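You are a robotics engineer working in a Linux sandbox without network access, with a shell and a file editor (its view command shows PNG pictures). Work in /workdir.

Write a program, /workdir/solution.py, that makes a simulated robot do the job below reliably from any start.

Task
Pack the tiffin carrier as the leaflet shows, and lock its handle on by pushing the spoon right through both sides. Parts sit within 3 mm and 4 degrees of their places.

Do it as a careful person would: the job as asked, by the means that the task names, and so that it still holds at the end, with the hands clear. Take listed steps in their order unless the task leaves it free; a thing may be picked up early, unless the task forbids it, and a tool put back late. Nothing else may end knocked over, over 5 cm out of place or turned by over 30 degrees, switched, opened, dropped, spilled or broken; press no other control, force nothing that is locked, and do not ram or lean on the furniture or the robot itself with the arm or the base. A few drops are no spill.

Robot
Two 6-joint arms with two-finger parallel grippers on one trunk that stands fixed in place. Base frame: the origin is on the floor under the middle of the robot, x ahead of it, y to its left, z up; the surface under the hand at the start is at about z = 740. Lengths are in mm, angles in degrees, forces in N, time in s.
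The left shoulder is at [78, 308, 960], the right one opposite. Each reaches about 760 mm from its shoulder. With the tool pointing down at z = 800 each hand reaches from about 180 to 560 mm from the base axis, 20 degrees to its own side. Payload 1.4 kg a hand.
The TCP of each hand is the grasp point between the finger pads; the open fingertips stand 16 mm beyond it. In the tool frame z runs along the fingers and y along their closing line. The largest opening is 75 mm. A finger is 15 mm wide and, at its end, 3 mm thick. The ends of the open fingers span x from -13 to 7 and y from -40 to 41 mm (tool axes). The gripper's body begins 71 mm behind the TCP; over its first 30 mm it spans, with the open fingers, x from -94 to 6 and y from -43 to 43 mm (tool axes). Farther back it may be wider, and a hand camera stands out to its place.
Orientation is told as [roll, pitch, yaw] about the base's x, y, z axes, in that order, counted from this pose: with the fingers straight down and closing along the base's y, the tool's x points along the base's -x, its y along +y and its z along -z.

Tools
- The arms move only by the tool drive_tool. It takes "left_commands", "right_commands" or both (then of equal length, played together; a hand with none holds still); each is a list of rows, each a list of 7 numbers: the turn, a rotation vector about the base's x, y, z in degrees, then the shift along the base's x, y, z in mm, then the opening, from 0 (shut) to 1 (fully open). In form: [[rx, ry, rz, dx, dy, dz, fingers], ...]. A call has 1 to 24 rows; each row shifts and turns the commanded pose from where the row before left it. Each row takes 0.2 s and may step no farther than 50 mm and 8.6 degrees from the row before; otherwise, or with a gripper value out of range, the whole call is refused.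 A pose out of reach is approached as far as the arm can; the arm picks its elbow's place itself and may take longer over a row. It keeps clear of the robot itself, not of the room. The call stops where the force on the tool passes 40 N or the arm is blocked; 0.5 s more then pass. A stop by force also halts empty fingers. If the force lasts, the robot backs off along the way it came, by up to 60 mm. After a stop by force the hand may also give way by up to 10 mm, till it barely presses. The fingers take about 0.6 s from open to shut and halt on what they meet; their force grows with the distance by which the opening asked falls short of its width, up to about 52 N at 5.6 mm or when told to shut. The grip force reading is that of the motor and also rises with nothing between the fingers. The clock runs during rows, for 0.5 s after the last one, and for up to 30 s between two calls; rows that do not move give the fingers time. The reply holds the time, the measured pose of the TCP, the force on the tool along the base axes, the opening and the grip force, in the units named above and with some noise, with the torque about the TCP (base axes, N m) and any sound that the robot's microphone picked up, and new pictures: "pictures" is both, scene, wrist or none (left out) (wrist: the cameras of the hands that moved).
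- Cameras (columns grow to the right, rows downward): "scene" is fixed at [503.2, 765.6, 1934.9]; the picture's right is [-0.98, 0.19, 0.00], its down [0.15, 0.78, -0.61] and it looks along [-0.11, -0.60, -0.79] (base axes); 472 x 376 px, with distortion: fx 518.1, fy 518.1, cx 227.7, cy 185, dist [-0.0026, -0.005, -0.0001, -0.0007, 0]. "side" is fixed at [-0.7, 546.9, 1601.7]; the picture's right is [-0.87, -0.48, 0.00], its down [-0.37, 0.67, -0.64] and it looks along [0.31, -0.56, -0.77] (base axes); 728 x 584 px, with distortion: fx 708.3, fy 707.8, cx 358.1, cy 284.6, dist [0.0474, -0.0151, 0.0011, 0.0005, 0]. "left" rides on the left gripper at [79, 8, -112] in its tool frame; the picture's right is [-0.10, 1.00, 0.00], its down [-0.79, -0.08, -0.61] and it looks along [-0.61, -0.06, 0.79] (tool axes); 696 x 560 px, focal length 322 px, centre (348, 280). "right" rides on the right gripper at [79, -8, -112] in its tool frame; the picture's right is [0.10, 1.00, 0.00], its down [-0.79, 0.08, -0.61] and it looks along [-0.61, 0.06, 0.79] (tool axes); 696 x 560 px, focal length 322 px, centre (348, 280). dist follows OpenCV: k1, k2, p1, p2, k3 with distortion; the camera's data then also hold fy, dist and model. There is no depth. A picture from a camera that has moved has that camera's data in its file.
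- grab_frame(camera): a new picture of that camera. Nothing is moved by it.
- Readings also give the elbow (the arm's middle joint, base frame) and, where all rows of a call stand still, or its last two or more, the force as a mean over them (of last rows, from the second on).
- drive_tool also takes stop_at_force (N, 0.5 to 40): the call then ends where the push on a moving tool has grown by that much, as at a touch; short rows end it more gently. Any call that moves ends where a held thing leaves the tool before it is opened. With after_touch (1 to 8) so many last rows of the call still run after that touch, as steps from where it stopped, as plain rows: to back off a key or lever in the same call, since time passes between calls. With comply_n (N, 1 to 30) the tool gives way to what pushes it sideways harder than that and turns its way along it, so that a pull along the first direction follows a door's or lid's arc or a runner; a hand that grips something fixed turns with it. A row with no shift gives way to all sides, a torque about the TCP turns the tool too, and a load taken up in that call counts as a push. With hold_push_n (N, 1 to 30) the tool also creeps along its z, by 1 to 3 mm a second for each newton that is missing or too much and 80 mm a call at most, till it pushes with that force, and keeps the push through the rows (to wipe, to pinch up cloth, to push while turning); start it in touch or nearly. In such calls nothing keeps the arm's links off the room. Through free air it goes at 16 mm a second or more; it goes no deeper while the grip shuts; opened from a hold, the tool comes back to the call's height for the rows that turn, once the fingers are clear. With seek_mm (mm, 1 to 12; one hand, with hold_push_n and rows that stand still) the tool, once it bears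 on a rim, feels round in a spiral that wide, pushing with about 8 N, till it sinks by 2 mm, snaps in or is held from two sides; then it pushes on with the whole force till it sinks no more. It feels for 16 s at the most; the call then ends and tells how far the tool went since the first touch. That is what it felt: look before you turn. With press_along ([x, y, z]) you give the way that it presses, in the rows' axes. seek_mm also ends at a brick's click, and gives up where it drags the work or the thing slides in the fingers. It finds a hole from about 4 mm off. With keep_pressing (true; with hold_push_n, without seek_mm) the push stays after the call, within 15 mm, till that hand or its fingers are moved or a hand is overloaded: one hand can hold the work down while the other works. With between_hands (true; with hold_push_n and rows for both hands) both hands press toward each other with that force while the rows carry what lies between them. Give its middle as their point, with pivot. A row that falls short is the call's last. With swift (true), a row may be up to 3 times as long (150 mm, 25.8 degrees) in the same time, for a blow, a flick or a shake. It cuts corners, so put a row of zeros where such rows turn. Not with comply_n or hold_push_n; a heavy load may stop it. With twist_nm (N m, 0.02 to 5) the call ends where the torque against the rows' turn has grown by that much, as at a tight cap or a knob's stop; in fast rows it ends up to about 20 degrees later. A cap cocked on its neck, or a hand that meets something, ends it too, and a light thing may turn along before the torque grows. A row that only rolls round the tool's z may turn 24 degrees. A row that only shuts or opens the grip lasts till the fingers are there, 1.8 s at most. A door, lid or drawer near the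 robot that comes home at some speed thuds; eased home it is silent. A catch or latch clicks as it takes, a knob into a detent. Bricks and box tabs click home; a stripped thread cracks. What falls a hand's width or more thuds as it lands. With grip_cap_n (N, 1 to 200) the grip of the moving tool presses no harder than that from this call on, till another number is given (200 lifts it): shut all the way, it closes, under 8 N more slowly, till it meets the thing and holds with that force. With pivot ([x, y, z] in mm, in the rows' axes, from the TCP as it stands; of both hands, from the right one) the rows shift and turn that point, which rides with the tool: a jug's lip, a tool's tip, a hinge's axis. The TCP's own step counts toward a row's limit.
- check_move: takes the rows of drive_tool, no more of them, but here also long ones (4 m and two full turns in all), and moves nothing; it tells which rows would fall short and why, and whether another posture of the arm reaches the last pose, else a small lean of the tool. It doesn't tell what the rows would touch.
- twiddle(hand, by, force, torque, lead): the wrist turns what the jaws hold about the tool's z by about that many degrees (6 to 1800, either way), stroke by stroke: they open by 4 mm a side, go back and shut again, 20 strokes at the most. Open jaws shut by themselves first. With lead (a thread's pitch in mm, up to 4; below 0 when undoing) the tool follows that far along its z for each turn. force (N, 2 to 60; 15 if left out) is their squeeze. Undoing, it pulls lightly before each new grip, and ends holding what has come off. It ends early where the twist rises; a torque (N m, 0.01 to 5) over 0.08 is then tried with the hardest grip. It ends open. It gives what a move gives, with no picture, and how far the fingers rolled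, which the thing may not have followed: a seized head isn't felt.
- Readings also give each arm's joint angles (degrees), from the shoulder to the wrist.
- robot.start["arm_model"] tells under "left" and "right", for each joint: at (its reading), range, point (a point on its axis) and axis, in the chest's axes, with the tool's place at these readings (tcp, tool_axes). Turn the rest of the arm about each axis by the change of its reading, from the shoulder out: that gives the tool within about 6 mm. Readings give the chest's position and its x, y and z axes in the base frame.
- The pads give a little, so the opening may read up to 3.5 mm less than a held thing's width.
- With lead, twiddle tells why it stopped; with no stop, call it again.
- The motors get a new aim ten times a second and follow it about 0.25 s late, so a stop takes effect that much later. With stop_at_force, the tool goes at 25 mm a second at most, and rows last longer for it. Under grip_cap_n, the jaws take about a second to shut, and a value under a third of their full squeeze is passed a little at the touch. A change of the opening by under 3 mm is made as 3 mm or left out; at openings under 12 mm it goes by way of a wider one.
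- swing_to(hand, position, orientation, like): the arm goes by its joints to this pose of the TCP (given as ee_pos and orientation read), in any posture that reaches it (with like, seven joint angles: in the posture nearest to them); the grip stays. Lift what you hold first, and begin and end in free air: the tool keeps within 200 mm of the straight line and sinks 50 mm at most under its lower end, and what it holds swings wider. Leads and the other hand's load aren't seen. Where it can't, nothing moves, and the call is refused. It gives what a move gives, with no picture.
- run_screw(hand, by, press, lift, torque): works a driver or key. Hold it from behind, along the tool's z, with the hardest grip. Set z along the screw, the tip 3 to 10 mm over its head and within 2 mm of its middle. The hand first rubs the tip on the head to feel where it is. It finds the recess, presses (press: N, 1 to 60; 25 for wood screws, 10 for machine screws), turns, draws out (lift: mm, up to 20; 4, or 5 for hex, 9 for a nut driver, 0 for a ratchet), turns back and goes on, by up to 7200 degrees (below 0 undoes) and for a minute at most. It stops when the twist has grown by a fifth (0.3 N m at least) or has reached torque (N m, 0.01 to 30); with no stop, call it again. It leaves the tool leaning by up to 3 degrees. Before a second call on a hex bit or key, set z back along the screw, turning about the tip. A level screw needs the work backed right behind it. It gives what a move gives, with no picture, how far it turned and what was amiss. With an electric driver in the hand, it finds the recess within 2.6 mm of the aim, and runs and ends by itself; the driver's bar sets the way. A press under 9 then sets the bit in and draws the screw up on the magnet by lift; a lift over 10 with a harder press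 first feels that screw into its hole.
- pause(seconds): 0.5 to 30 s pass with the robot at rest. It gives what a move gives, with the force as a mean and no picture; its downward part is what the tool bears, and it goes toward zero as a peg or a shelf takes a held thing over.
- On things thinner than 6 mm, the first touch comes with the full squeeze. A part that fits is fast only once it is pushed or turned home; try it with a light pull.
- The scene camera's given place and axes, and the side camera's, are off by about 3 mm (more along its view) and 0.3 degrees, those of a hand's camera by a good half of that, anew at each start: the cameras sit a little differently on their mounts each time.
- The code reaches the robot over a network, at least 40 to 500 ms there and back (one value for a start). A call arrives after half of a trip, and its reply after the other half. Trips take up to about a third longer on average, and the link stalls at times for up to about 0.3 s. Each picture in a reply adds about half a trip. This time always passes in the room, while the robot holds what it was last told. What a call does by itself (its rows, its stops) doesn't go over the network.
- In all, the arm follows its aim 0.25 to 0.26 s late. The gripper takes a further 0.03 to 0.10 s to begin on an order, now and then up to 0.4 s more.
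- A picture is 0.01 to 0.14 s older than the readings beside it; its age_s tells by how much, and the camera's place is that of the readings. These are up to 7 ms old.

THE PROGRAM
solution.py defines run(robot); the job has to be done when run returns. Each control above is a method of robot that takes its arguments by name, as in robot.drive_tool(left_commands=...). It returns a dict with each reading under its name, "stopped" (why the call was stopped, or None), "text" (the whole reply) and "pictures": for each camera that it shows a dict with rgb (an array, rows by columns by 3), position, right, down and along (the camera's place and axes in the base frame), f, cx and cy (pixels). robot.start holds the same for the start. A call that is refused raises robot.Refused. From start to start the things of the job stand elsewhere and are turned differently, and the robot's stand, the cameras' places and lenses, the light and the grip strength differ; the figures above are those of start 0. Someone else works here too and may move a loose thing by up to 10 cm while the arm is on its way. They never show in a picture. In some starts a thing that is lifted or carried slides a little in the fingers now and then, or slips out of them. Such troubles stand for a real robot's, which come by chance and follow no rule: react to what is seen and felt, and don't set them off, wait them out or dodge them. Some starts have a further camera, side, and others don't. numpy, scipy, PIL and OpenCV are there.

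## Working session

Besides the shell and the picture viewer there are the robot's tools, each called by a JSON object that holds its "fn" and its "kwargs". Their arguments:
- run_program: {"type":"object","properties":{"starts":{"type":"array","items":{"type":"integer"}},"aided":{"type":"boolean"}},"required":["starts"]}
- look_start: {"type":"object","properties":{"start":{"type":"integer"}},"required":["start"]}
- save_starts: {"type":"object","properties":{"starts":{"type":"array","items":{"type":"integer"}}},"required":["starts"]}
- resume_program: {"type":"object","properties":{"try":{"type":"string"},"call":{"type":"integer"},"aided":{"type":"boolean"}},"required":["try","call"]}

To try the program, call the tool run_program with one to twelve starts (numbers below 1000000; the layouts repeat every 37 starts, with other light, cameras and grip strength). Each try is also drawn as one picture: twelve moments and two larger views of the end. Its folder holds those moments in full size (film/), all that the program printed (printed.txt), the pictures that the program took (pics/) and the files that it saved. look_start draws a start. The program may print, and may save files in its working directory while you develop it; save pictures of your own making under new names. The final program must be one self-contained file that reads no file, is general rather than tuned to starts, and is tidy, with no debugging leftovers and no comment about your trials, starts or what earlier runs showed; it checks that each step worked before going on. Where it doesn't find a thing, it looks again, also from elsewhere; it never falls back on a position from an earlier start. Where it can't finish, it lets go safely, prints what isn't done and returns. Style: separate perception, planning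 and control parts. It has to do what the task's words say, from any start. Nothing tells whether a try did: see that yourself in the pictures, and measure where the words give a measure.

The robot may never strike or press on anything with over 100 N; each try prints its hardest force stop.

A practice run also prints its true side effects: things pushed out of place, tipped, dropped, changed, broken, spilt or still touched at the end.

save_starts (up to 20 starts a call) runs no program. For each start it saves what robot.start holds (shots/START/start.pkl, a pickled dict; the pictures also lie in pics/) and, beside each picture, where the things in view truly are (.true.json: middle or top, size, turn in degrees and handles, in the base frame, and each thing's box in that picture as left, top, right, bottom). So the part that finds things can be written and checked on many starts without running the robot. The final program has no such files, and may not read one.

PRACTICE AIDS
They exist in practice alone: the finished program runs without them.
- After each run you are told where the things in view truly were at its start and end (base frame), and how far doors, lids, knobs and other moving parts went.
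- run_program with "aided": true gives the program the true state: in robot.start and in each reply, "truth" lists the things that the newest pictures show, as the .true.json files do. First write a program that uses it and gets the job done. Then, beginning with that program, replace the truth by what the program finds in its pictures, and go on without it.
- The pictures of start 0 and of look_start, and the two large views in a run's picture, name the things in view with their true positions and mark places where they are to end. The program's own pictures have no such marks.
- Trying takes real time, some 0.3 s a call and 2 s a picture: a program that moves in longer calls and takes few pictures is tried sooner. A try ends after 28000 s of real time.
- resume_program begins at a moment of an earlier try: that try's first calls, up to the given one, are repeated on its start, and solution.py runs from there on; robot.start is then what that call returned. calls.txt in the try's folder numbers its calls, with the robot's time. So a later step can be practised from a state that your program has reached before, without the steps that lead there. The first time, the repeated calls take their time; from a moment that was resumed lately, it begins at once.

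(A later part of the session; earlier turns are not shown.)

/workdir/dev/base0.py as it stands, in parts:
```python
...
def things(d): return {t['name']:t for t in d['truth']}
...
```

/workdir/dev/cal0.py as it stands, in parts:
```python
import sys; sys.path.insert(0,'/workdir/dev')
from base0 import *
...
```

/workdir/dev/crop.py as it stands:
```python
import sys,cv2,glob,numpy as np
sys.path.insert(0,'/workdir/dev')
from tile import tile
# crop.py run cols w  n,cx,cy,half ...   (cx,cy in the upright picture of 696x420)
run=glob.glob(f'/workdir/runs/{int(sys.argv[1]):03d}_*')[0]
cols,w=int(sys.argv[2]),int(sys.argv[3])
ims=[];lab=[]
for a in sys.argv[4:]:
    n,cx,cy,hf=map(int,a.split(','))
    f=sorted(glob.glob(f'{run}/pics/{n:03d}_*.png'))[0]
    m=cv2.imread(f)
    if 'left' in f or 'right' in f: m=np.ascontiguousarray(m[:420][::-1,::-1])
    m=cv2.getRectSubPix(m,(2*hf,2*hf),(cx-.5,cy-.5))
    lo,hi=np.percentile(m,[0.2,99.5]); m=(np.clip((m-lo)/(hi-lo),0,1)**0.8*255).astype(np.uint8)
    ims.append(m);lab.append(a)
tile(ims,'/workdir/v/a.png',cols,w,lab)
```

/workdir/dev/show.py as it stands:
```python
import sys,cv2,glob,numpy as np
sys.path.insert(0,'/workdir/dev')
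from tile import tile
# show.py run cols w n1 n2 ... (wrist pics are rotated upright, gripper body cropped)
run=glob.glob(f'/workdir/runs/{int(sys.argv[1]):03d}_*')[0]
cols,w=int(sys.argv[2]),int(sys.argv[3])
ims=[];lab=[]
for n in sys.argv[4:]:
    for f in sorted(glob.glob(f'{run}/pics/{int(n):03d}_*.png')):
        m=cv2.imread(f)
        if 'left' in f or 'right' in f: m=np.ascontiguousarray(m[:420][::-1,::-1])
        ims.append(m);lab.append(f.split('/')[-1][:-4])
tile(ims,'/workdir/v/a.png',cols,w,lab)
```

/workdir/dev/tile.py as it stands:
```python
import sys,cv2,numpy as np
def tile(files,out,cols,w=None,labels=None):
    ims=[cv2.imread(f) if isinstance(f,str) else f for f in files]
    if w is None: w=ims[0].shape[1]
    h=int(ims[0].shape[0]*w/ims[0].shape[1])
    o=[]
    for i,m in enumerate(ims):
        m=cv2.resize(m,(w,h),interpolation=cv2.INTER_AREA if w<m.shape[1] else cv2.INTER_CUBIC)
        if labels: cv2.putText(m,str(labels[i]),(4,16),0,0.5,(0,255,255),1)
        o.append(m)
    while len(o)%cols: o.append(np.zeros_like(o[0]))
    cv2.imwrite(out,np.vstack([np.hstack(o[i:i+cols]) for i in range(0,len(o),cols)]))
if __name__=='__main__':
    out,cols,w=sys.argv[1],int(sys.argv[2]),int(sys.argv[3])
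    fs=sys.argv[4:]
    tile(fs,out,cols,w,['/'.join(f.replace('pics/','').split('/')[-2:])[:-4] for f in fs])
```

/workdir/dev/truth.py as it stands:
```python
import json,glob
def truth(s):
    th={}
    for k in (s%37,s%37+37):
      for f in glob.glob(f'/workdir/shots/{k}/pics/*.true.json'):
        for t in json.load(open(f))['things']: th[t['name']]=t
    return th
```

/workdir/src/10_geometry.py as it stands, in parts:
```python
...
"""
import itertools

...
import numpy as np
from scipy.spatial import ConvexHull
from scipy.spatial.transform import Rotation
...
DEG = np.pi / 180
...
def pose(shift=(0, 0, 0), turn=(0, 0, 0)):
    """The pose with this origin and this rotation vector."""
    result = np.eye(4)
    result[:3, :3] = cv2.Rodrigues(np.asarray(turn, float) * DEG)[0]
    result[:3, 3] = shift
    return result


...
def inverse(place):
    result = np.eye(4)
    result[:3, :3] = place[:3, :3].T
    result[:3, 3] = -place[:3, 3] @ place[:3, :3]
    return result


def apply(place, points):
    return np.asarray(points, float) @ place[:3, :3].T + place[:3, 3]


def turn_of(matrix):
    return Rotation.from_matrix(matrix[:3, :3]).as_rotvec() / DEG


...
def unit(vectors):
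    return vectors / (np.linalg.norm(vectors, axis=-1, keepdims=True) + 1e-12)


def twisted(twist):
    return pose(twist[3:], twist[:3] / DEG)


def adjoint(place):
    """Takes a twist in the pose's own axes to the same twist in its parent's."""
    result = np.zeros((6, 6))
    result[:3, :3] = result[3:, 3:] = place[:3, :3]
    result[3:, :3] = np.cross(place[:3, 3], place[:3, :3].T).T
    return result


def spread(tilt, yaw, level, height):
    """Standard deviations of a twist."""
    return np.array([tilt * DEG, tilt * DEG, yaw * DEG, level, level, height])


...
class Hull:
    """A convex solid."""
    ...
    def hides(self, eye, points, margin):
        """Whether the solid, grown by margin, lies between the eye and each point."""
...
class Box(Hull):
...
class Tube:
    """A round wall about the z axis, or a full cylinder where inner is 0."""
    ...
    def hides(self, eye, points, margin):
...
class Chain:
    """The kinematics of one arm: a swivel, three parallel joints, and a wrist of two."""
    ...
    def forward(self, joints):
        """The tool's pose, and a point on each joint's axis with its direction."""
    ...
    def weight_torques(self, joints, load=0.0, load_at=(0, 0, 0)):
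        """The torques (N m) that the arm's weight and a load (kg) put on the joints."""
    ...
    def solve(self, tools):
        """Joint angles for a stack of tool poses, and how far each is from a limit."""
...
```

View /workdir/v/a.png

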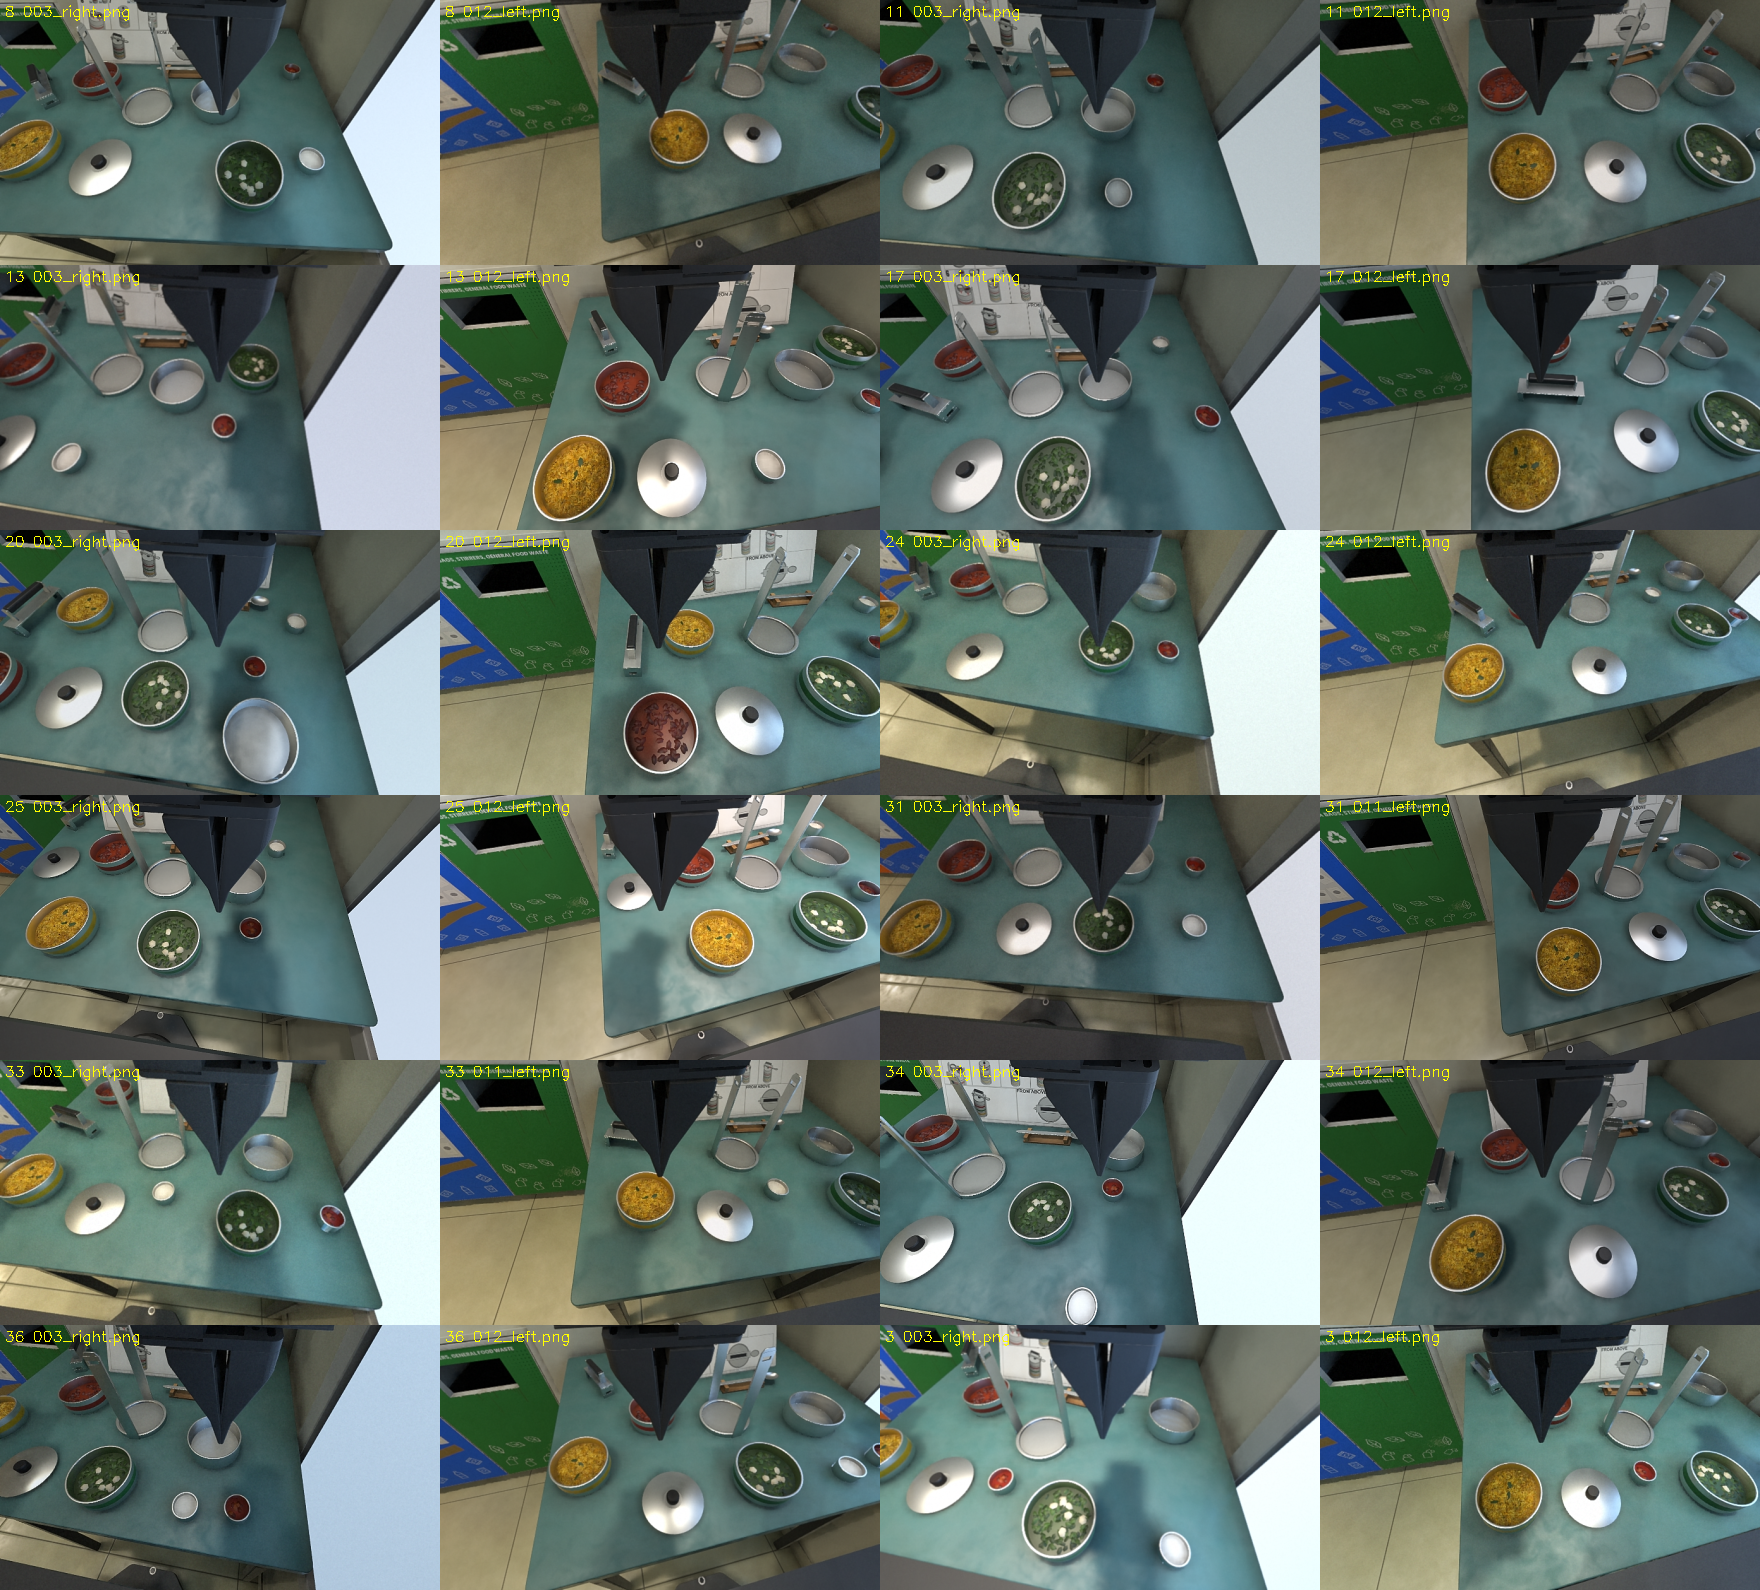

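```bash
cd /workdir && python3 dev/show.py 5 3 600 7 9 39 41 49 57 && cp v/a.png v/b.png && python3 dev/crop.py 5 3 560 17,270,240,65 17,420,220,65 36,150,225,55 44,345,195,55 30,365,190,55 49,200,250,70; python3 -c "
import sys; sys.path.insert(0,'dev')
from truth import truth
for k,v in truth(4).items(): print(k,{a:b for a,b in v.items() if a not in('name','box')})"
```

```text
tiffin frame {'centre': [399.0, -22.0, 846.0], 'size': [116.0, 114.0, 212.0], 'yaw': -89.0, 'tilt': 0, 'foot_top_z': [740.0, 952.0]}
rice tin {'centre': [264.0, 231.0, 762.0], 'size': [106.0, 106.0, 44.0], 'yaw': -70.0, 'tilt': 0, 'foot_top_z': [740.0, 784.0]}
spinach tin {'centre': [260.0, -108.0, 762.0], 'size': [106.0, 106.0, 44.0], 'yaw': -85.0, 'tilt': 0, 'foot_top_z': [740.0, 784.0]}
bean tin {'centre': [505.0, 113.0, 762.0], 'size': [106.0, 106.0, 44.0], 'yaw': -97.0, 'tilt': 0, 'foot_top_z': [740.0, 784.0]}
empty tin {'centre': [425.0, -167.0, 762.0], 'size': [106.0, 106.0, 44.0], 'yaw': -88.0, 'tilt': 0, 'foot_top_z': [740.0, 784.0]}
curd cup {'centre': [219.0, -277.0, 753.0], 'size': [43.0, 43.0, 26.0], 'yaw': -73.0, 'tilt': 0, 'foot_top_z': [740.0, 766.0]}
pickle cup {'centre': [304.0, -203.0, 753.0], 'size': [43.0, 43.0, 26.0], 'yaw': 91.0, 'tilt': 0, 'foot_top_z': [740.0, 766.0]}
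tiffin lid {'centre': [260.0, 84.0, 753.0], 'size': [106.0, 106.0, 26.0], 'yaw': -78.0, 'tilt': 0, 'foot_top_z': [740.0, 766.0]}
tiffin handle {'centre': [448.0, 239.0, 774.0], 'size': [124.0, 32.0, 69.0], 'yaw': 30.0, 'tilt': 0, 'foot_top_z': [740.0, 809.0]}
locking spoon {'centre': [544.0, -165.0, 760.0], 'size': [182.0, 31.0, 8.0], 'yaw': -88.0, 'tilt': 0, 'foot_top_z': [756.0, 764.0]}
spoon rest {'centre': [544.0, -153.0, 750.0], 'size': [120.0, 36.0, 20.0], 'yaw': -88.0, 'tilt': 0, 'foot_top_z': [740.0, 760.0]}
tiffin leaflet {'centre': [679.0, -41.0, 873.0], 'size': [420.0, 193.0, 265.0], 'yaw': -91.0, 'tilt': 0, 'foot_top_z': [740.0, 1005.0]}
```

View /workdir/v/a.png

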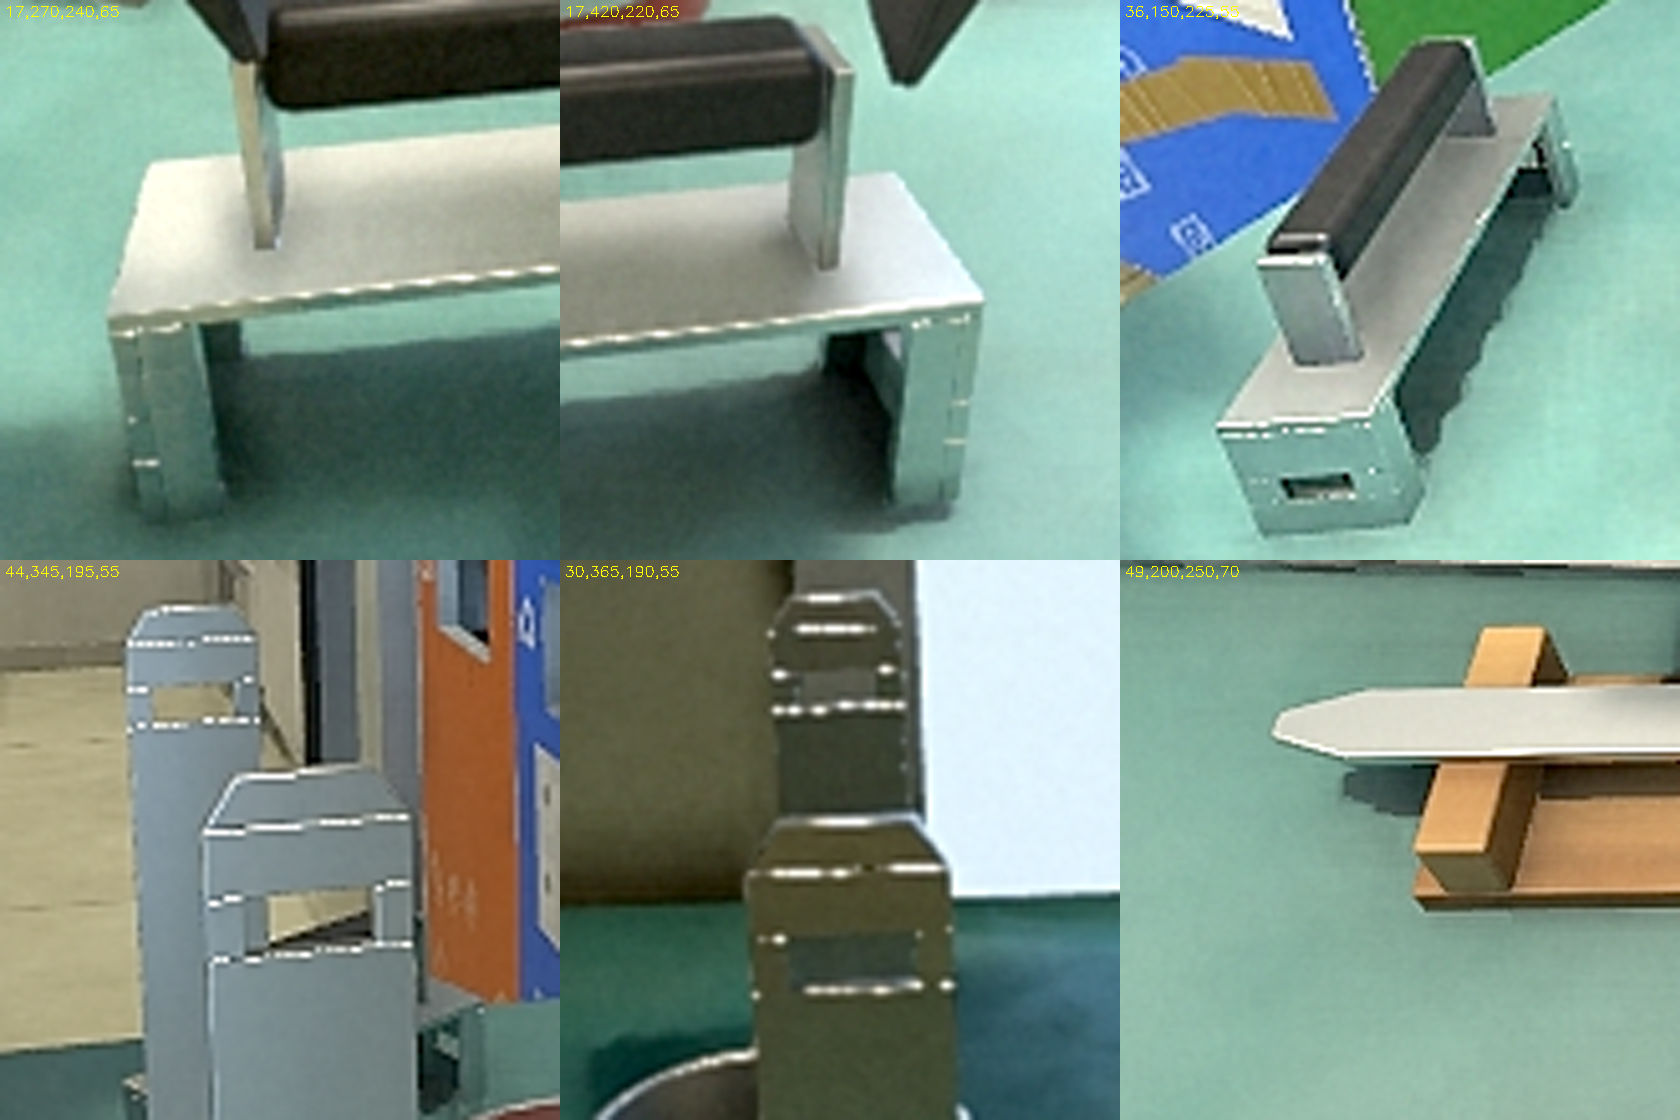

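View /workdir/v/b.png

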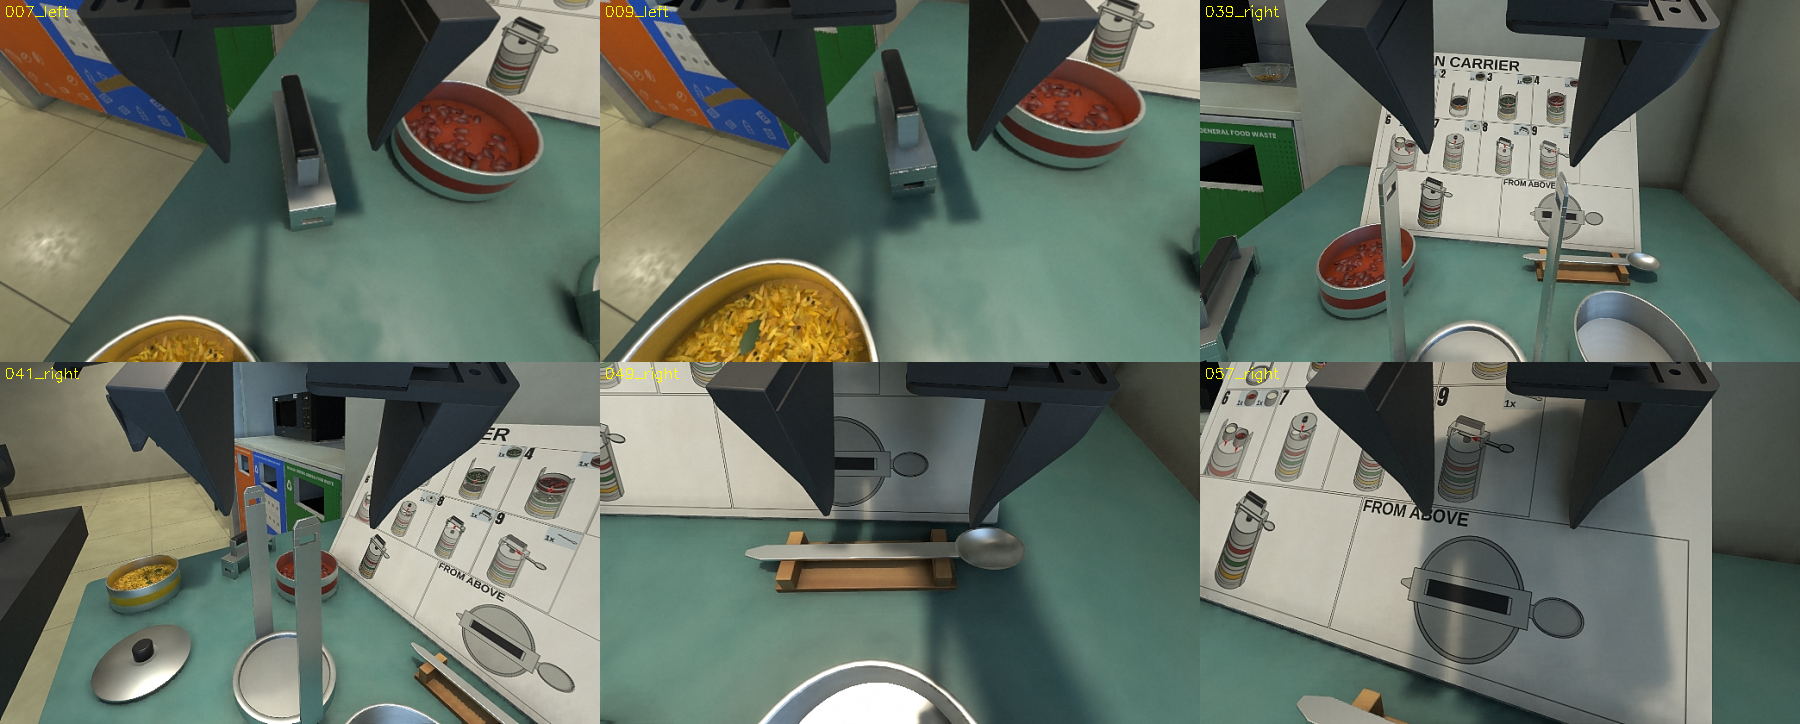

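```bash
cd /workdir && cat > src/20_shapes.py <<'E'

# =============================================================================
# The shapes of the parts and of the gripper
# =============================================================================

TABLE_TOP = 740.0


def ring(radius, z, ridge=0.0, count=48):
    """Outline samples: rows of a point, its tangent, and the width of a bright ridge or 0."""
    angles = np.linspace(0, 2 * np.pi, count, endpoint=False)
    cos, sin, ones = np.cos(angles), np.sin(angles), np.ones(count)
    return np.c_[radius * cos, radius * sin, z * ones, -sin, cos, 0 * ones, ridge * ones]


def lines(corners, spacing=5.0, closed=False):
    """Outline samples along the straight lines through these corners."""
    corners = np.array(list(corners) + list(corners[:1]) * closed, float)
    samples = []
    for start, end in zip(corners[:-1], corners[1:]):
        count = max(2, round(np.linalg.norm(end - start) / spacing))
        samples += [np.r_[start + (end - start) * (k + 0.5) / count, unit(end - start), 0]
                    for k in range(count)]
    return np.array(samples)


def mirrored(samples, axis):
    signs = np.ones(7)
    signs[[axis, axis + 3]] = -1
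    return np.vstack([samples, samples * signs])


def both_ends(xs, ys, zs):
    return [Box(xs, ys, zs), Box(-np.array(xs), ys, zs)]


class Shape:
    """A kind of thing in its own axes: z up from the middle of its foot, x along its length."""

    def __init__(self, outline, solids, symmetry=0):
        self.outline = np.vstack(outline)
        self.solids = solids
        self.symmetry = symmetry  # the least turn that leaves it the same; 0 if it is round


TIN_HEIGHT, TIN_WALL = 44.0, 51.5
CUP_HEIGHT = 26.0
SLOT_HEIGHT = 194.0
FRAME_HEIGHT = 212.0

TIN_SOLIDS = [Tube(50.8, 52.4, 4, TIN_HEIGHT - 1), Tube(0, 49, 0, 4)]
FULL_TIN = Shape([ring(51.8, 43.3, 2.5, 72), ring(52.4, 14), ring(52.4, 28)],
                 TIN_SOLIDS + [Tube(0, 51, 0, 24)])
EMPTY_TIN = Shape([ring(51.8, 43.3, 2.5, 72), ring(50.5, 4.5)], TIN_SOLIDS)
CUP = Shape([ring(20.3, 25.3, 2.2, 40)], [Tube(19.6, 20.8, 0, CUP_HEIGHT - 1), Tube(0, 20, 0, 20)])
LID = Shape([ring(53, 6, count=72), ring(9.5, 25.5, count=20)],
            [Tube(0, 52.5, 0, 6), Tube(0, 30, 0, 9), Tube(0, 9.5, 0, 25.5)])
FRAME = Shape(
    [ring(57, 9), ring(50, 4),
     mirrored(np.vstack([
         mirrored(lines([(56.8, 11, 12), (56.8, 11, 170)], 12), 1),
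         lines([(56.8, -11, 170), (56.8, -11, 206), (56.8, -7, 212),
                (56.8, 7, 212), (56.8, 11, 206), (56.8, 11, 170)], 4),
         lines([(56.8, -7, 190), (56.8, -7, 198), (56.8, 7, 198), (56.8, 7, 190)], 4, True)]), 0)],
    [Tube(0, 57, 0, 4), Tube(53, 57, 0, 9)] + both_ends((56.4, 57.2), (-11, 11), (0, 212)), 180)
HANDLE = Shape(
    [mirrored(lines([(-62, 16, 32), (62, 16, 32)], 7), 1),
     mirrored(lines([(-38, 7.5, 68.5), (38, 7.5, 68.5)], 7), 1),
     mirrored(lines([(-38, 7.5, 53.5), (38, 7.5, 53.5)], 7), 1),
     mirrored(np.vstack([
         lines([(62, -16, 0), (62, -16, 32), (62, 16, 32), (62, 16, 0)], 5, True),
         lines([(62, -7, 8), (62, -7, 16), (62, 7, 16), (62, 7, 8)], 3, True),
         mirrored(lines([(52, 16, 0), (52, 16, 30)]), 1),
         lines([(43, -8, 32), (43, -8, 67), (43, 8, 67), (43, 8, 32)], 5, True)]), 0)],
    [Box((-62, 62), (-16, 16), (30, 32)), Box((-40, 40), (-7.5, 7.5), (53.5, 68.5))]
    + both_ends((52, 62), (-16, 16), (0, 32)) + both_ends((40, 43), (-8, 8), (32, 67)), 180)
SPOON = Shape(
    [lines([(46, -5.5, 4), (-79, -5.5, 4)]), lines([(46, 5.5, 4), (-79, 5.5, 4)]),
     lines([(-79, -5.5, 4), (-91, -2, 4), (-91, 2, 4), (-79, 5.5, 4)], 2.5),
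     lines(ring(1, 4, count=20)[:, :3] * (22, 15.5, 1) + (69, 0, 0), closed=True)],
    [Box((-91, 47), (-5.5, 5.5), (3.5, 4.5))], 360)
REST = Shape(
    [mirrored(lines([(-60, 18, 0), (60, 18, 0)]), 1),
     mirrored(mirrored(lines([(44, 7, 20), (44, 18, 20), (52, 18, 20), (52, 7, 20)], 3), 0), 1)],
    [Box((-60, 60), (-18, 18), (0, 4))] + both_ends((44, 52), (-18, 18), (0, 18)), 180)
LEAFLET = Shape(
    [lines([(-210, 60, 265), (-210, -96, 1), (210, -96, 1), (210, 60, 265)], 12)],
    [Hull([(x, y, z) for x in (-210, 210) for y, z in ((-96, 0), (96, 0), (60, 265))])], 360)

SHAPES = {"rice tin": FULL_TIN, "spinach tin": FULL_TIN, "bean tin": FULL_TIN, "lid": LID,
          "empty tin": EMPTY_TIN, "frame": FRAME, "pickle cup": CUP, "curd cup": CUP,
          "handle": HANDLE, "rest": REST, "spoon": SPOON, "leaflet": LEAFLET}

# A finger's cross-sections in the tool's axes: z, least x, greatest x, thickness.
FINGER_SECTIONS = [(16, -5, 6, 2), (0, -20, 6, 5), (-20, -39, 6, 11), (-32, -50, 6, 17),
                   (-43, -65, 6, 23), (-52, -95, 6, 27), (-66, -95, 6, 27)]
HAND_SOLIDS = [Box((-97, 6), (-43, 43), (-90, -66)), Box((-94, -15), (-29, 29), (-106, -90)),
               Box((-73, -15), (-29, 29), (-175, -106))]
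CAMERA_SOLIDS = [Box((-16, 75), (-12, 12), (-126, -114)), Box((72, 100), (-21, 21), (-135, -106))]


@functools.lru_cache(maxsize=None)
def finger_solids(opening):
    return [Hull([(x, side * (opening / 2 + y), z) for z, least, greatest, thickness in pair
                  for x in (least, greatest) for y in (0, thickness)])
            for side in (-1, 1) for pair in zip(FINGER_SECTIONS[:-1], FINGER_SECTIONS[1:])]

E
sed -i 's/^import itertools$/import functools\nimport itertools/' src/10_geometry.py
cat > src/30_estimate.py <<'E'

# =============================================================================
# Perception: the estimate of where the arms and the things are
# =============================================================================


class Belief:
    """A Kalman filter's state: the arms' errors and small corrections to all poses."""

    def __init__(self):
        self.mean, self.covariance, self.bodies = np.zeros(0), np.zeros((0, 0)), []

    def add(self, mean, deviations):
        start = len(self.mean)
        self.mean = np.r_[self.mean, mean]
        self.covariance = block_diag(self.covariance, np.diag(np.square(deviations)))
        return slice(start, len(self.mean))

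    def fade(self, part, kept, deviations):
        """Keeps that share of what is known of some entries, and adds new doubt."""
        self.mean[part] *= kept
        self.covariance[part] *= kept
        self.covariance[:, part] *= kept
        self.covariance[part, part] += np.diag(np.square(deviations))

    def update(self, measure, rounds=3):
        """Takes in a measurement of a pose.

        measure() gives, for the present mean, the misses, their weights, their slopes
        by a twist of the pose, and that twist's slopes by the state.
        """
        before = self.mean
        for _ in range(rounds):
            misses, weights, slopes, jacobian = measure()
            information = slopes.T @ (weights[:, None] * slopes)
            shared = self.covariance @ jacobian.T
            gain = shared @ np.linalg.inv(np.eye(6) + information @ jacobian @ shared)
            misses = misses + slopes @ jacobian @ (self.mean - before)
            self.mean = before + gain @ slopes.T @ (weights * misses)
        covariance = self.covariance - gain @ information @ shared.T
        self.covariance = (covariance + covariance.T) / 2
        for body in self.bodies:
            body.local = body.local @ twisted(self.mean[body.part])
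            self.mean[body.part] = 0

    def saved(self):
        return self.mean.copy(), self.covariance.copy(), [body.local for body in self.bodies]

    def restore(self, saved):
        self.mean, self.covariance = saved[0].copy(), saved[1].copy()
        for body, local in zip(self.bodies, saved[2]):
            body.local = local


class Body:
    """Something with an estimated pose, on its own or riding on a parent."""

    def __init__(self, belief, local, deviations, parent=None):
        self.belief, self.local, self.parent = belief, local, parent
        self.part = belief.add(np.zeros(6), deviations)
        belief.bodies.append(self)

    def locate(self):
        """The pose, and the slopes of its twist (base axes) by the state."""
        place, jacobian = self.parent_located()
        place = place @ self.local @ twisted(self.belief.mean[self.part])
        jacobian[:, self.part] = adjoint(place)
        return place, jacobian

    def parent_located(self):
        if self.parent:
            return self.parent.locate()
        return np.eye(4), np.zeros((6, len(self.belief.mean)))

    @property
    def place(self):
        return self.locate()[0]

    def seen_from(self, other):
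        """The pose in the other's axes, and the slopes of its own twist by the state."""
        (place, jacobian), (base, base_jacobian) = self.locate(), other.locate()
        return inverse(base) @ place, adjoint(inverse(place)) @ (jacobian - base_jacobian)

    def attach(self, parent):
        """Changes the parent and keeps the pose, with all that is known of it."""
        belief, (place, jacobian) = self.belief, self.locate()
        self.parent = parent
        base, base_jacobian = self.parent_located()
        self.local = inverse(base) @ place
        change = np.eye(len(belief.mean))
        change[self.part] = adjoint(inverse(place)) @ (jacobian - base_jacobian)
        belief.covariance = change @ belief.covariance @ change.T

    def doubt(self, deviations, riders=()):
        """Allows for a motion of about this size, which the riders share."""
        motion = adjoint(self.place) * deviations
        shared = np.zeros((len(self.belief.mean), 6))
        for body in [self, *riders]:
            shared[body.part] = adjoint(inverse(body.place)) @ motion
        self.belief.covariance += shared @ shared.T

    def restart(self, place, deviations):
        self.parent, self.local = None, place
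        self.belief.fade(self.part, 0, deviations)


class Thing(Body):
    def __init__(self, belief, name):
        super().__init__(belief, np.eye(4), np.zeros(6))
        self.name, self.shape, self.found = name, SHAPES[name], False


class Arm:
    """Where a hand truly is: its joints have offsets, bend under load and have play."""

    WANDER = np.array([0.10, 0.10, 0.12, 0.15, 0.12, 0.12])

    def __init__(self, belief, side, start):
        self.belief, self.side = belief, side
        self.chain = Chain(start["arm_model"][side], np.array(start["chest position"]))
        self.offset = belief.add(np.zeros(6), [1.0, 1.5, 2.5, 3.5, 2.5, 4.0])
        self.flex = belief.add([0, 0.05, 0.3, 0.3, 0.1, 0.1], [0, 0.08, 0.15, 0.25, 0.25, 0.3])
        self.play = belief.add([-0.15, -0.04, -0.06, -0.06, -0.05, -0.06], [0.06] * 6)
        self.wander = belief.add(np.zeros(6), self.WANDER)
        self.shoulder = Body(belief, pose(self.chain.points[0]), spread(0.3, 0.1, 10, 10))
        self.load, self.load_at = 0.0, np.zeros(3)
        self.pull = np.zeros(6)
        self.read(start)
        mount = inverse(self.chain.forward(self.joints)[0]) @ camera_pose(start["pictures"][side])
        self.camera = Body(belief, mount, spread(0.2, 0.2, 1.5, 2.0), self)

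    def read(self, reply):
        turn = Rotation.from_euler("xyz", reply[self.side + "_orientation"], degrees=True)
        self.reading = pose(reply[self.side + "_ee_pos"], turn.as_rotvec() / DEG) @ FINGERS_DOWN
        self.joints = self.chain.solve(self.reading[None])[0][0]
        self.torques = self.chain.weight_torques(self.joints, self.load, self.load_at)
        self.opening = reply[self.side + "_gripper_width"]

    def moved(self, reply, command):
        """Takes the readings after a move toward the commanded pose."""
        before = self.joints
        self.read(reply)
        self.pull = np.tanh((self.chain.solve(command[None])[0][0] - self.joints) / 0.15)
        travel = np.linalg.norm(self.joints - before)
        kept = np.exp(-travel / 40 - min(travel, 0.5) / 5)
        self.belief.fade(self.wander, kept, self.WANDER * np.sqrt(1 - kept ** 2))

    def joint_errors(self, torques, pull):
        mean = self.belief.mean
        return (mean[self.offset] + mean[self.flex] * torques + mean[self.play] * pull
                + mean[self.wander])

    def locate(self):
        base, jacobian = self.shoulder.locate()
        base = base @ pose(-self.chain.points[0])
        tool, points, axes = self.chain.forward(
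            self.joints + self.joint_errors(self.torques, self.pull))
        twists = adjoint(base) @ np.c_[axes, np.cross(points, axes)].T * DEG
        jacobian[:, self.offset] = jacobian[:, self.wander] = twists
        jacobian[:, self.flex] = twists * self.torques
        jacobian[:, self.play] = twists * self.pull
        return base @ tool, jacobian

    @property
    def place(self):
        return self.locate()[0]


FINGERS_DOWN = np.diag([-1.0, 1.0, -1.0, 1.0])


def camera_pose(data):
    axes = np.array([data["right"], data["down"], data["along"]]).T
    return pose(data["position"], turn_of(axes))

E
cat > src/40_vision.py <<'E'

# =============================================================================
# Perception: finding things in the hand cameras' pictures
# =============================================================================


def sample(image, pixels):
    pixels = pixels.astype(np.float32)
    return cv2.remap(image, pixels[..., 0], pixels[..., 1], cv2.INTER_LINEAR,
                     borderMode=cv2.BORDER_REPLICATE)


class Picture:
    """One picture of a hand camera, with a mask of where its own gripper is not."""

    def __init__(self, arm, data):
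        self.arm, self.camera, self.rgb = arm, arm.camera, np.asarray(data["rgb"])
        self.focal, self.centre = data["f"], np.array([data["cx"], data["cy"]]) - 0.5
        self.tones = cv2.GaussianBlur(np.sqrt(self.rgb.astype(np.float32) / 255), (0, 0), 0.7)
        free = np.ones(self.rgb.shape[:2], np.uint8)
        for solid in finger_solids(round(arm.opening)) + HAND_SOLIDS[:1]:
            pixels = self.project(apply(inverse(self.camera.local), solid.corners))
            cv2.fillConvexPoly(free, cv2.convexHull(pixels.astype(np.int32)), 0)
        free[[0, -1]] = free[:, [0, -1]] = 0
        self.free = cv2.erode(free, np.ones((11, 11), np.uint8))

    def project(self, points):
        """The pixels of points that are given in the camera's axes."""
        return points[..., :2] / np.maximum(points[..., 2:], 1.0) * self.focal + self.centre

    def shows(self, points):
        return (points[:, 2] > 20) & (sample(self.free, self.project(points)[None])[0] > 0)

    def pixel_slopes(self, place, points, normals):
        """How far a twist of a thing at that place moves its points along these normals."""
        seen = apply(place, points)
        depth = seen[:, 2:]
        along = np.c_[normals, -(normals * seen[:, :2] / depth).sum(axis=1)] * self.focal / depth
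        along = along @ place[:3, :3]
        return np.c_[np.cross(points, along), along]

    def edge_strengths(self, pixels, normals, offsets, ridges):
        """How well a step in colour, or a bright ridge, shows across each outline sample."""
        normals = normals[:, None]
        places = pixels[:, None] + offsets[:, None] * normals
        along = normals[..., ::-1] * [1.2, -1.2]

        def tones(shift):
            return sum(sample(self.tones, places + shift * normals + k * along)
                       for k in (-1, 0, 1)) / 3

        steps = np.linalg.norm(tones(0.8) - tones(-0.8), axis=-1)
        if not ridges.any():
            return steps
        width = (ridges / 2 + 1.2)[:, None, None]
        middle, inside, outside = (tones(shift).min(axis=-1) for shift in (0, width, -width))
        crests = middle - (inside + outside) / 2 - 0.2 * abs(inside - outside)
        return np.where(ridges[:, None] > 0, 1.5 * np.maximum(crests, 0), steps)


class OutlineMatch:
    """The outline of a thing, laid on the edges of a picture near where it is expected."""

    STEP = 0.25
    EDGE = 0.05

    def __init__(self, picture, thing, samples, random):
        self.picture, self.thing, self.points = picture, thing, samples[:, :3]
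        place, jacobian = thing.seen_from(picture.camera)
        seen = apply(place, self.points)
        pixels = picture.project(seen)
        ahead = picture.project(apply(place, self.points + samples[:, 3:6])) - pixels
        self.normals = unit(ahead[:, ::-1] * [1, -1])
        self.scales = picture.focal / seen[:, 2]
        values, vectors = np.linalg.eigh(jacobian @ thing.belief.covariance @ jacobian.T)
        modes = (picture.pixel_slopes(place, self.points, self.normals)
                 @ (vectors * np.sqrt(np.maximum(values, 0))))
        self.doubt = np.linalg.norm(modes, axis=1).max()
        reach = min(3 * self.doubt + 3, 45)
        offsets = np.arange(-reach, reach, self.STEP)
        strengths = picture.edge_strengths(pixels, self.normals, offsets,
                                           samples[:, 6] * self.scales)
        shifts = self.search(modes, offsets, strengths, random)
        found, self.trust = self.nearest_edges(shifts, offsets, strengths)
        self.targets = pixels + found[:, None] * self.normals

    def search(self, modes, offsets, strengths, random):
        """The shifts of the samples under the likeliest motion, found from coarse to fine."""
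        merits = (strengths ** 2 / (strengths ** 2 + 2 * self.EDGE ** 2)).astype(np.float32)
        merits *= strengths >= cv2.dilate(strengths, np.ones((1, 7)))
        rows = np.arange(len(modes))
        mean, scatter = np.zeros(6), 1.3 * np.eye(6)
        for blur in np.geomspace(max(self.doubt / 3, 0.8), 0.6, 4 + int(min(self.doubt, 6))):
            smooth = cv2.GaussianBlur(merits, (0, 1), blur / self.STEP) * 2.5 * blur / self.STEP
            tries = mean + random.standard_normal((500, 6)) @ scatter
            columns = np.rint((tries @ modes.T - offsets[0]) / self.STEP).astype(int)
            scores = (np.minimum(smooth, 1)[rows, columns.clip(0, len(offsets) - 1)].mean(axis=1)
                      - 0.006 * (tries ** 2).sum(axis=1))
            best = tries[np.argsort(scores)[-25:]]
            mean = best[-12:].mean(axis=0)
            scatter = np.linalg.cholesky(1.3 * np.cov(best.T) + 1e-6 * np.eye(6)).T
        return modes @ mean

    def nearest_edges(self, shifts, offsets, strengths):
        peaks = strengths * (strengths >= cv2.dilate(strengths, np.ones((1, 7))))
        trust = peaks ** 2 / (peaks ** 2 + self.EDGE ** 2)
        nearness = np.exp(-0.5 * ((offsets - shifts[:, None]) / 1.3) ** 2)
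        columns = (trust * nearness).argmax(axis=1)
        return offsets[columns], trust[np.arange(len(columns)), columns]

    def misses(self, place):
        pixels = self.picture.project(apply(place, self.points))
        return ((self.targets - pixels) * self.normals).sum(axis=1)

    def measure(self):
        place, jacobian = self.thing.seen_from(self.picture.camera)
        misses, noise = self.misses(place), np.hypot(0.4, 0.25 * self.scales)
        # Neighbouring samples share their errors, so many count for little more than a few.
        weights = self.trust / (noise ** 2 + misses ** 2) / (1 + self.trust.sum() / 40)
        return misses, weights, self.picture.pixel_slopes(place, self.points, self.normals), jacobian

    def support(self):
        """The share of the outline that lies on edges."""
        misses = self.misses(self.thing.seen_from(self.picture.camera)[0])
        return np.mean(self.trust * np.exp(-0.5 * (misses / np.hypot(0.6, 0.4 * self.scales)) ** 2))


class Scene:
    """What is known of the arms and the things, and how pictures add to it."""

    def __init__(self, start):
        self.belief, self.random = Belief(), np.random.default_rng(0)
        self.arms = {side: Arm(self.belief, side, start) for side in ("left", "right")}
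        self.things = {name: Thing(self.belief, name) for name in SHAPES}

    def visible(self, picture, points, other=None):
        """Which of these points (base frame) the picture shows."""
        camera = picture.camera.place
        shown = picture.shows(apply(inverse(camera), points))
        screens = [(thing.place, thing.shape.solids, -0.5 if thing is other else 0.5)
                   for thing in self.things.values() if thing.found or thing is other]
        screens += [(arm.place, finger_solids(round(arm.opening)) + HAND_SOLIDS + CAMERA_SOLIDS, 3)
                    for arm in self.arms.values() if arm is not picture.arm]
        for place, solids, margin in screens:
            to_local = inverse(place)
            eye, local = apply(to_local, camera[:3, 3]), apply(to_local, points)
            for solid in solids:
                if shown.any():
                    shown[shown] = ~solid.hides(eye, local[shown], margin)
        return shown

    def fit(self, picture, thing):
        """Corrects the estimate by a thing's outline; gives its support, or None if unseen."""
        outline, match = thing.shape.outline, None
        for attempt in range(3):
            samples = outline[self.visible(picture, apply(thing.place, outline[:, :3]), thing)]
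            if len(samples) < 14:
                return None
            before = self.belief.covariance
            match = OutlineMatch(picture, thing, samples, self.random)
            self.belief.update(match.measure)
            if match.doubt < 3 or attempt == 2:
                break
            self.belief.covariance += (before - self.belief.covariance) * (2.5 / match.doubt) ** 2
        return match.support()

E
sed -i 's/^from scipy.spatial import ConvexHull$/from scipy.linalg import block_diag\nfrom scipy.spatial import ConvexHull/' src/10_geometry.py
cat > dev/lib.py <<'E'
import sys,glob,pickle,types,os
sys.path.insert(0,'/workdir/dev')
os.environ['OPENBLAS_NUM_THREADS']='1'
for _f in sorted(glob.glob('/workdir/src/*.py')): exec(compile(open(_f).read(),_f,'exec'))
from tile import tile
np.set_printoptions(precision=2,suppress=True,linewidth=200,sign=' ',floatmode='fixed')
exec(compile(open('/workdir/dev/common.py').read(),'/workdir/dev/common.py','exec'))
def replay(path):
    "yields (scene, picture, index) over an exploration log"
    L=pickle.load(open(path,'rb')); sc=Scene(L[0][2]); sc.truth=truth_poses(L[0][2])
    for i,(t,c,d) in enumerate(L):
        if 'truth' in d: sc.truth.update(truth_poses(d))
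    for i,(t,c,d) in enumerate(L):
        if t.startswith('move'):
            for h,a in sc.arms.items():
                C=np.eye(4);C[:3,3],C[:3,:3]=c[h]; a.moved(d,C)
        if t.startswith('pic'):
            for h,p in d['pictures'].items():
                if h in sc.arms: yield sc,Picture(sc.arms[h],p),i
E
cat > dev/common.py <<'E'
NAMES={'tiffin frame':'frame','tiffin lid':'lid','tiffin handle':'handle','locking spoon':'spoon','spoon rest':'rest','tiffin leaflet':'leaflet'}
def truth_poses(d):
    return {NAMES.get(t['name'],t['name']):pose([*t['centre'][:2],t['foot_top_z'][0]],(0,0,t['yaw'])) for t in d.get('truth',[]) if NAMES.get(t['name'],t['name']) in SHAPES}
def overlay(sc,pic,names=None,box=None,k=2,gain=False):
    "picture with the visible outline samples; box=(cx,cy,half) in raw pixels"
    im=pic.rgb[...,::-1]
    x0=y0=0
    if box is not None:
        cx,cy,h=[int(v) for v in box]; x0,y0=cx-h,cy-h
        im=cv2.getRectSubPix(np.ascontiguousarray(im),(2*h,2*h),(cx-.5,cy-.5))
    else: im=im[:420]
    if gain:
        lo,hi=np.percentile(im,[0.2,99.5]); im=(np.clip((im-lo)/(hi-lo+1),0,1)**0.8*255).astype(np.uint8)
    im=cv2.resize(im,None,fx=k,fy=k,interpolation=cv2.INTER_CUBIC)
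    for n,t in sc.things.items():
        if not t.found or (names and n not in names): continue
        P=apply(t.place,t.shape.outline[:,:3]); P=P[sc.visible(pic,P,t)]
        for u in (pic.project(apply(inverse(pic.camera.place),P))-[x0,y0]+.5)*k-.5:
            cv2.circle(im,tuple(int(v) for v in u*16),int(16*(1.0 if k<3 else 1.5)),(255,0,255),-1,cv2.LINE_AA,4)
    return np.ascontiguousarray(im[::-1,::-1])
def zoom(sc,pic,name,at=(0,0,20),mm=75,size=560,names=None):
    X=apply(sc.things[name].seen_from(pic.camera)[0],at); u=pic.project(X); h=max(8,int(mm*pic.focal/max(X[2],30)))
    return overlay(sc,pic,names,(*np.clip(u,0,[695,559]),h),size/(2*h),True)
E
cat > dev/met0.py <<'E'
from lib import *
import time
# truth-initialised tracking over the close-up run; keeps the camera poses for metrology
out=[]
for path in ['runs/005_start4/log.pkl']:
  first=True
  for sc,pic,i in replay(path):
    if first:
        for n,t in sc.things.items(): t.restart(sc.truth[n],spread(.05,.3,.3,.1)); t.found=True
        first=False
    t0=time.time(); r={}
    for n in ['rice tin','spinach tin','bean tin','empty tin','pickle cup','curd cup']:
        s=sc.belief.saved(); r[n]=sc.fit(pic,sc.things[n])
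        if r[n] is None or r[n]<.35: sc.belief.restore(s)
    print(i,pic.arm.side,{k[:4]:round(float(v),2) for k,v in r.items() if v},round(time.time()-t0,2),sc.belief.mean[pic.arm.offset])
E
python3 dev/met0.py
```

```text
2 left {'rice': 0.96, 'bean': 0.68, 'empt': 0.48} 0.09 [ 0.05 -0.03 -0.54  0.78 -1.74 -3.21]
4 left {'bean': 0.74} 0.03 [-0.50 -0.41 -0.02  0.88 -1.80 -3.76]
6 left {'rice': 0.88, 'bean': 0.6} 0.03 [-0.45 -0.40 -1.17  2.27 -1.93 -3.78]
8 left {'rice': 0.91, 'bean': 0.54} 0.03 [-0.33 -0.46 -1.11  2.55 -2.06 -3.65]
10 left {'bean': 0.65, 'empt': 0.71} 0.02 [-0.77 -0.47 -0.84  2.26 -2.14 -4.08]
12 left {'rice': 0.62, 'spin': 0.6, 'bean': 0.67, 'curd': 0.56} 0.05 [-0.83 -0.65 -0.76  2.21 -2.30 -4.19]
14 left {'rice': 0.62, 'spin': 0.51, 'bean': 0.65, 'curd': 0.23} 0.05 [-0.67 -0.58 -0.87  2.34 -2.27 -4.01]
16 left {'bean': 0.87} 0.03 [-0.68 -0.41 -0.50  2.35 -2.23 -4.02]
18 left {} 0.01 [-0.68 -0.41 -0.50  2.35 -2.23 -4.02]
20 left {} 0.01 [-0.68 -0.41 -0.50  2.35 -2.23 -4.02]
23 left {'spin': 0.68, 'bean': 0.85, 'empt': 0.75, 'pick': 0.86, 'curd': 0.69} 0.04 [-0.75 -0.39 -0.42  2.33 -2.22 -4.10]
25 left {'spin': 0.69, 'empt': 0.74, 'pick': 0.88, 'curd': 0.54} 0.03 [-0.75 -0.43 -0.33  2.32 -2.22 -4.09]
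28 right {'rice': 0.18, 'spin': 0.84, 'bean': 0.67, 'empt': 0.67, 'pick': 0.97} 0.1 [-0.70  0.57 -0.51  1.93 -0.92  3.17]
30 right {'rice': 0.47, 'bean': 0.63, 'empt': 0.68} 0.04 [ 0.42  0.70 -0.53  1.82 -0.63  4.17]
32 right {'bean': 0.64, 'empt': 0.68} 0.03 [ 0.31  0.31 -0.36  1.84 -0.85  4.14]
34 right {'rice': 0.47, 'bean': 0.48, 'empt': 0.96} 0.04 [ 0.06  0.57 -0.47  1.62 -1.03  3.90]
36 right {'rice': 0.44, 'bean': 0.39} 0.03 [-0.10  0.84 -0.28  1.18 -1.17  3.78]
38 right {'bean': 0.36, 'empt': 0.81} 0.03 [-0.04  0.45  0.41  1.05 -1.28  3.95]
40 right {'empt': 0.96} 0.02 [-0.15  0.22  0.25  1.50 -1.42  3.89]
42 right {'empt': 0.94} 0.02 [-0.13  0.12 -0.37  2.41 -1.43  3.90]
45 right {} 0.01 [-0.13  0.12 -0.37  2.41 -1.43  3.90]
47 right {} 0.01 [-0.13  0.12 -0.37  2.41 -1.43  3.90]
```

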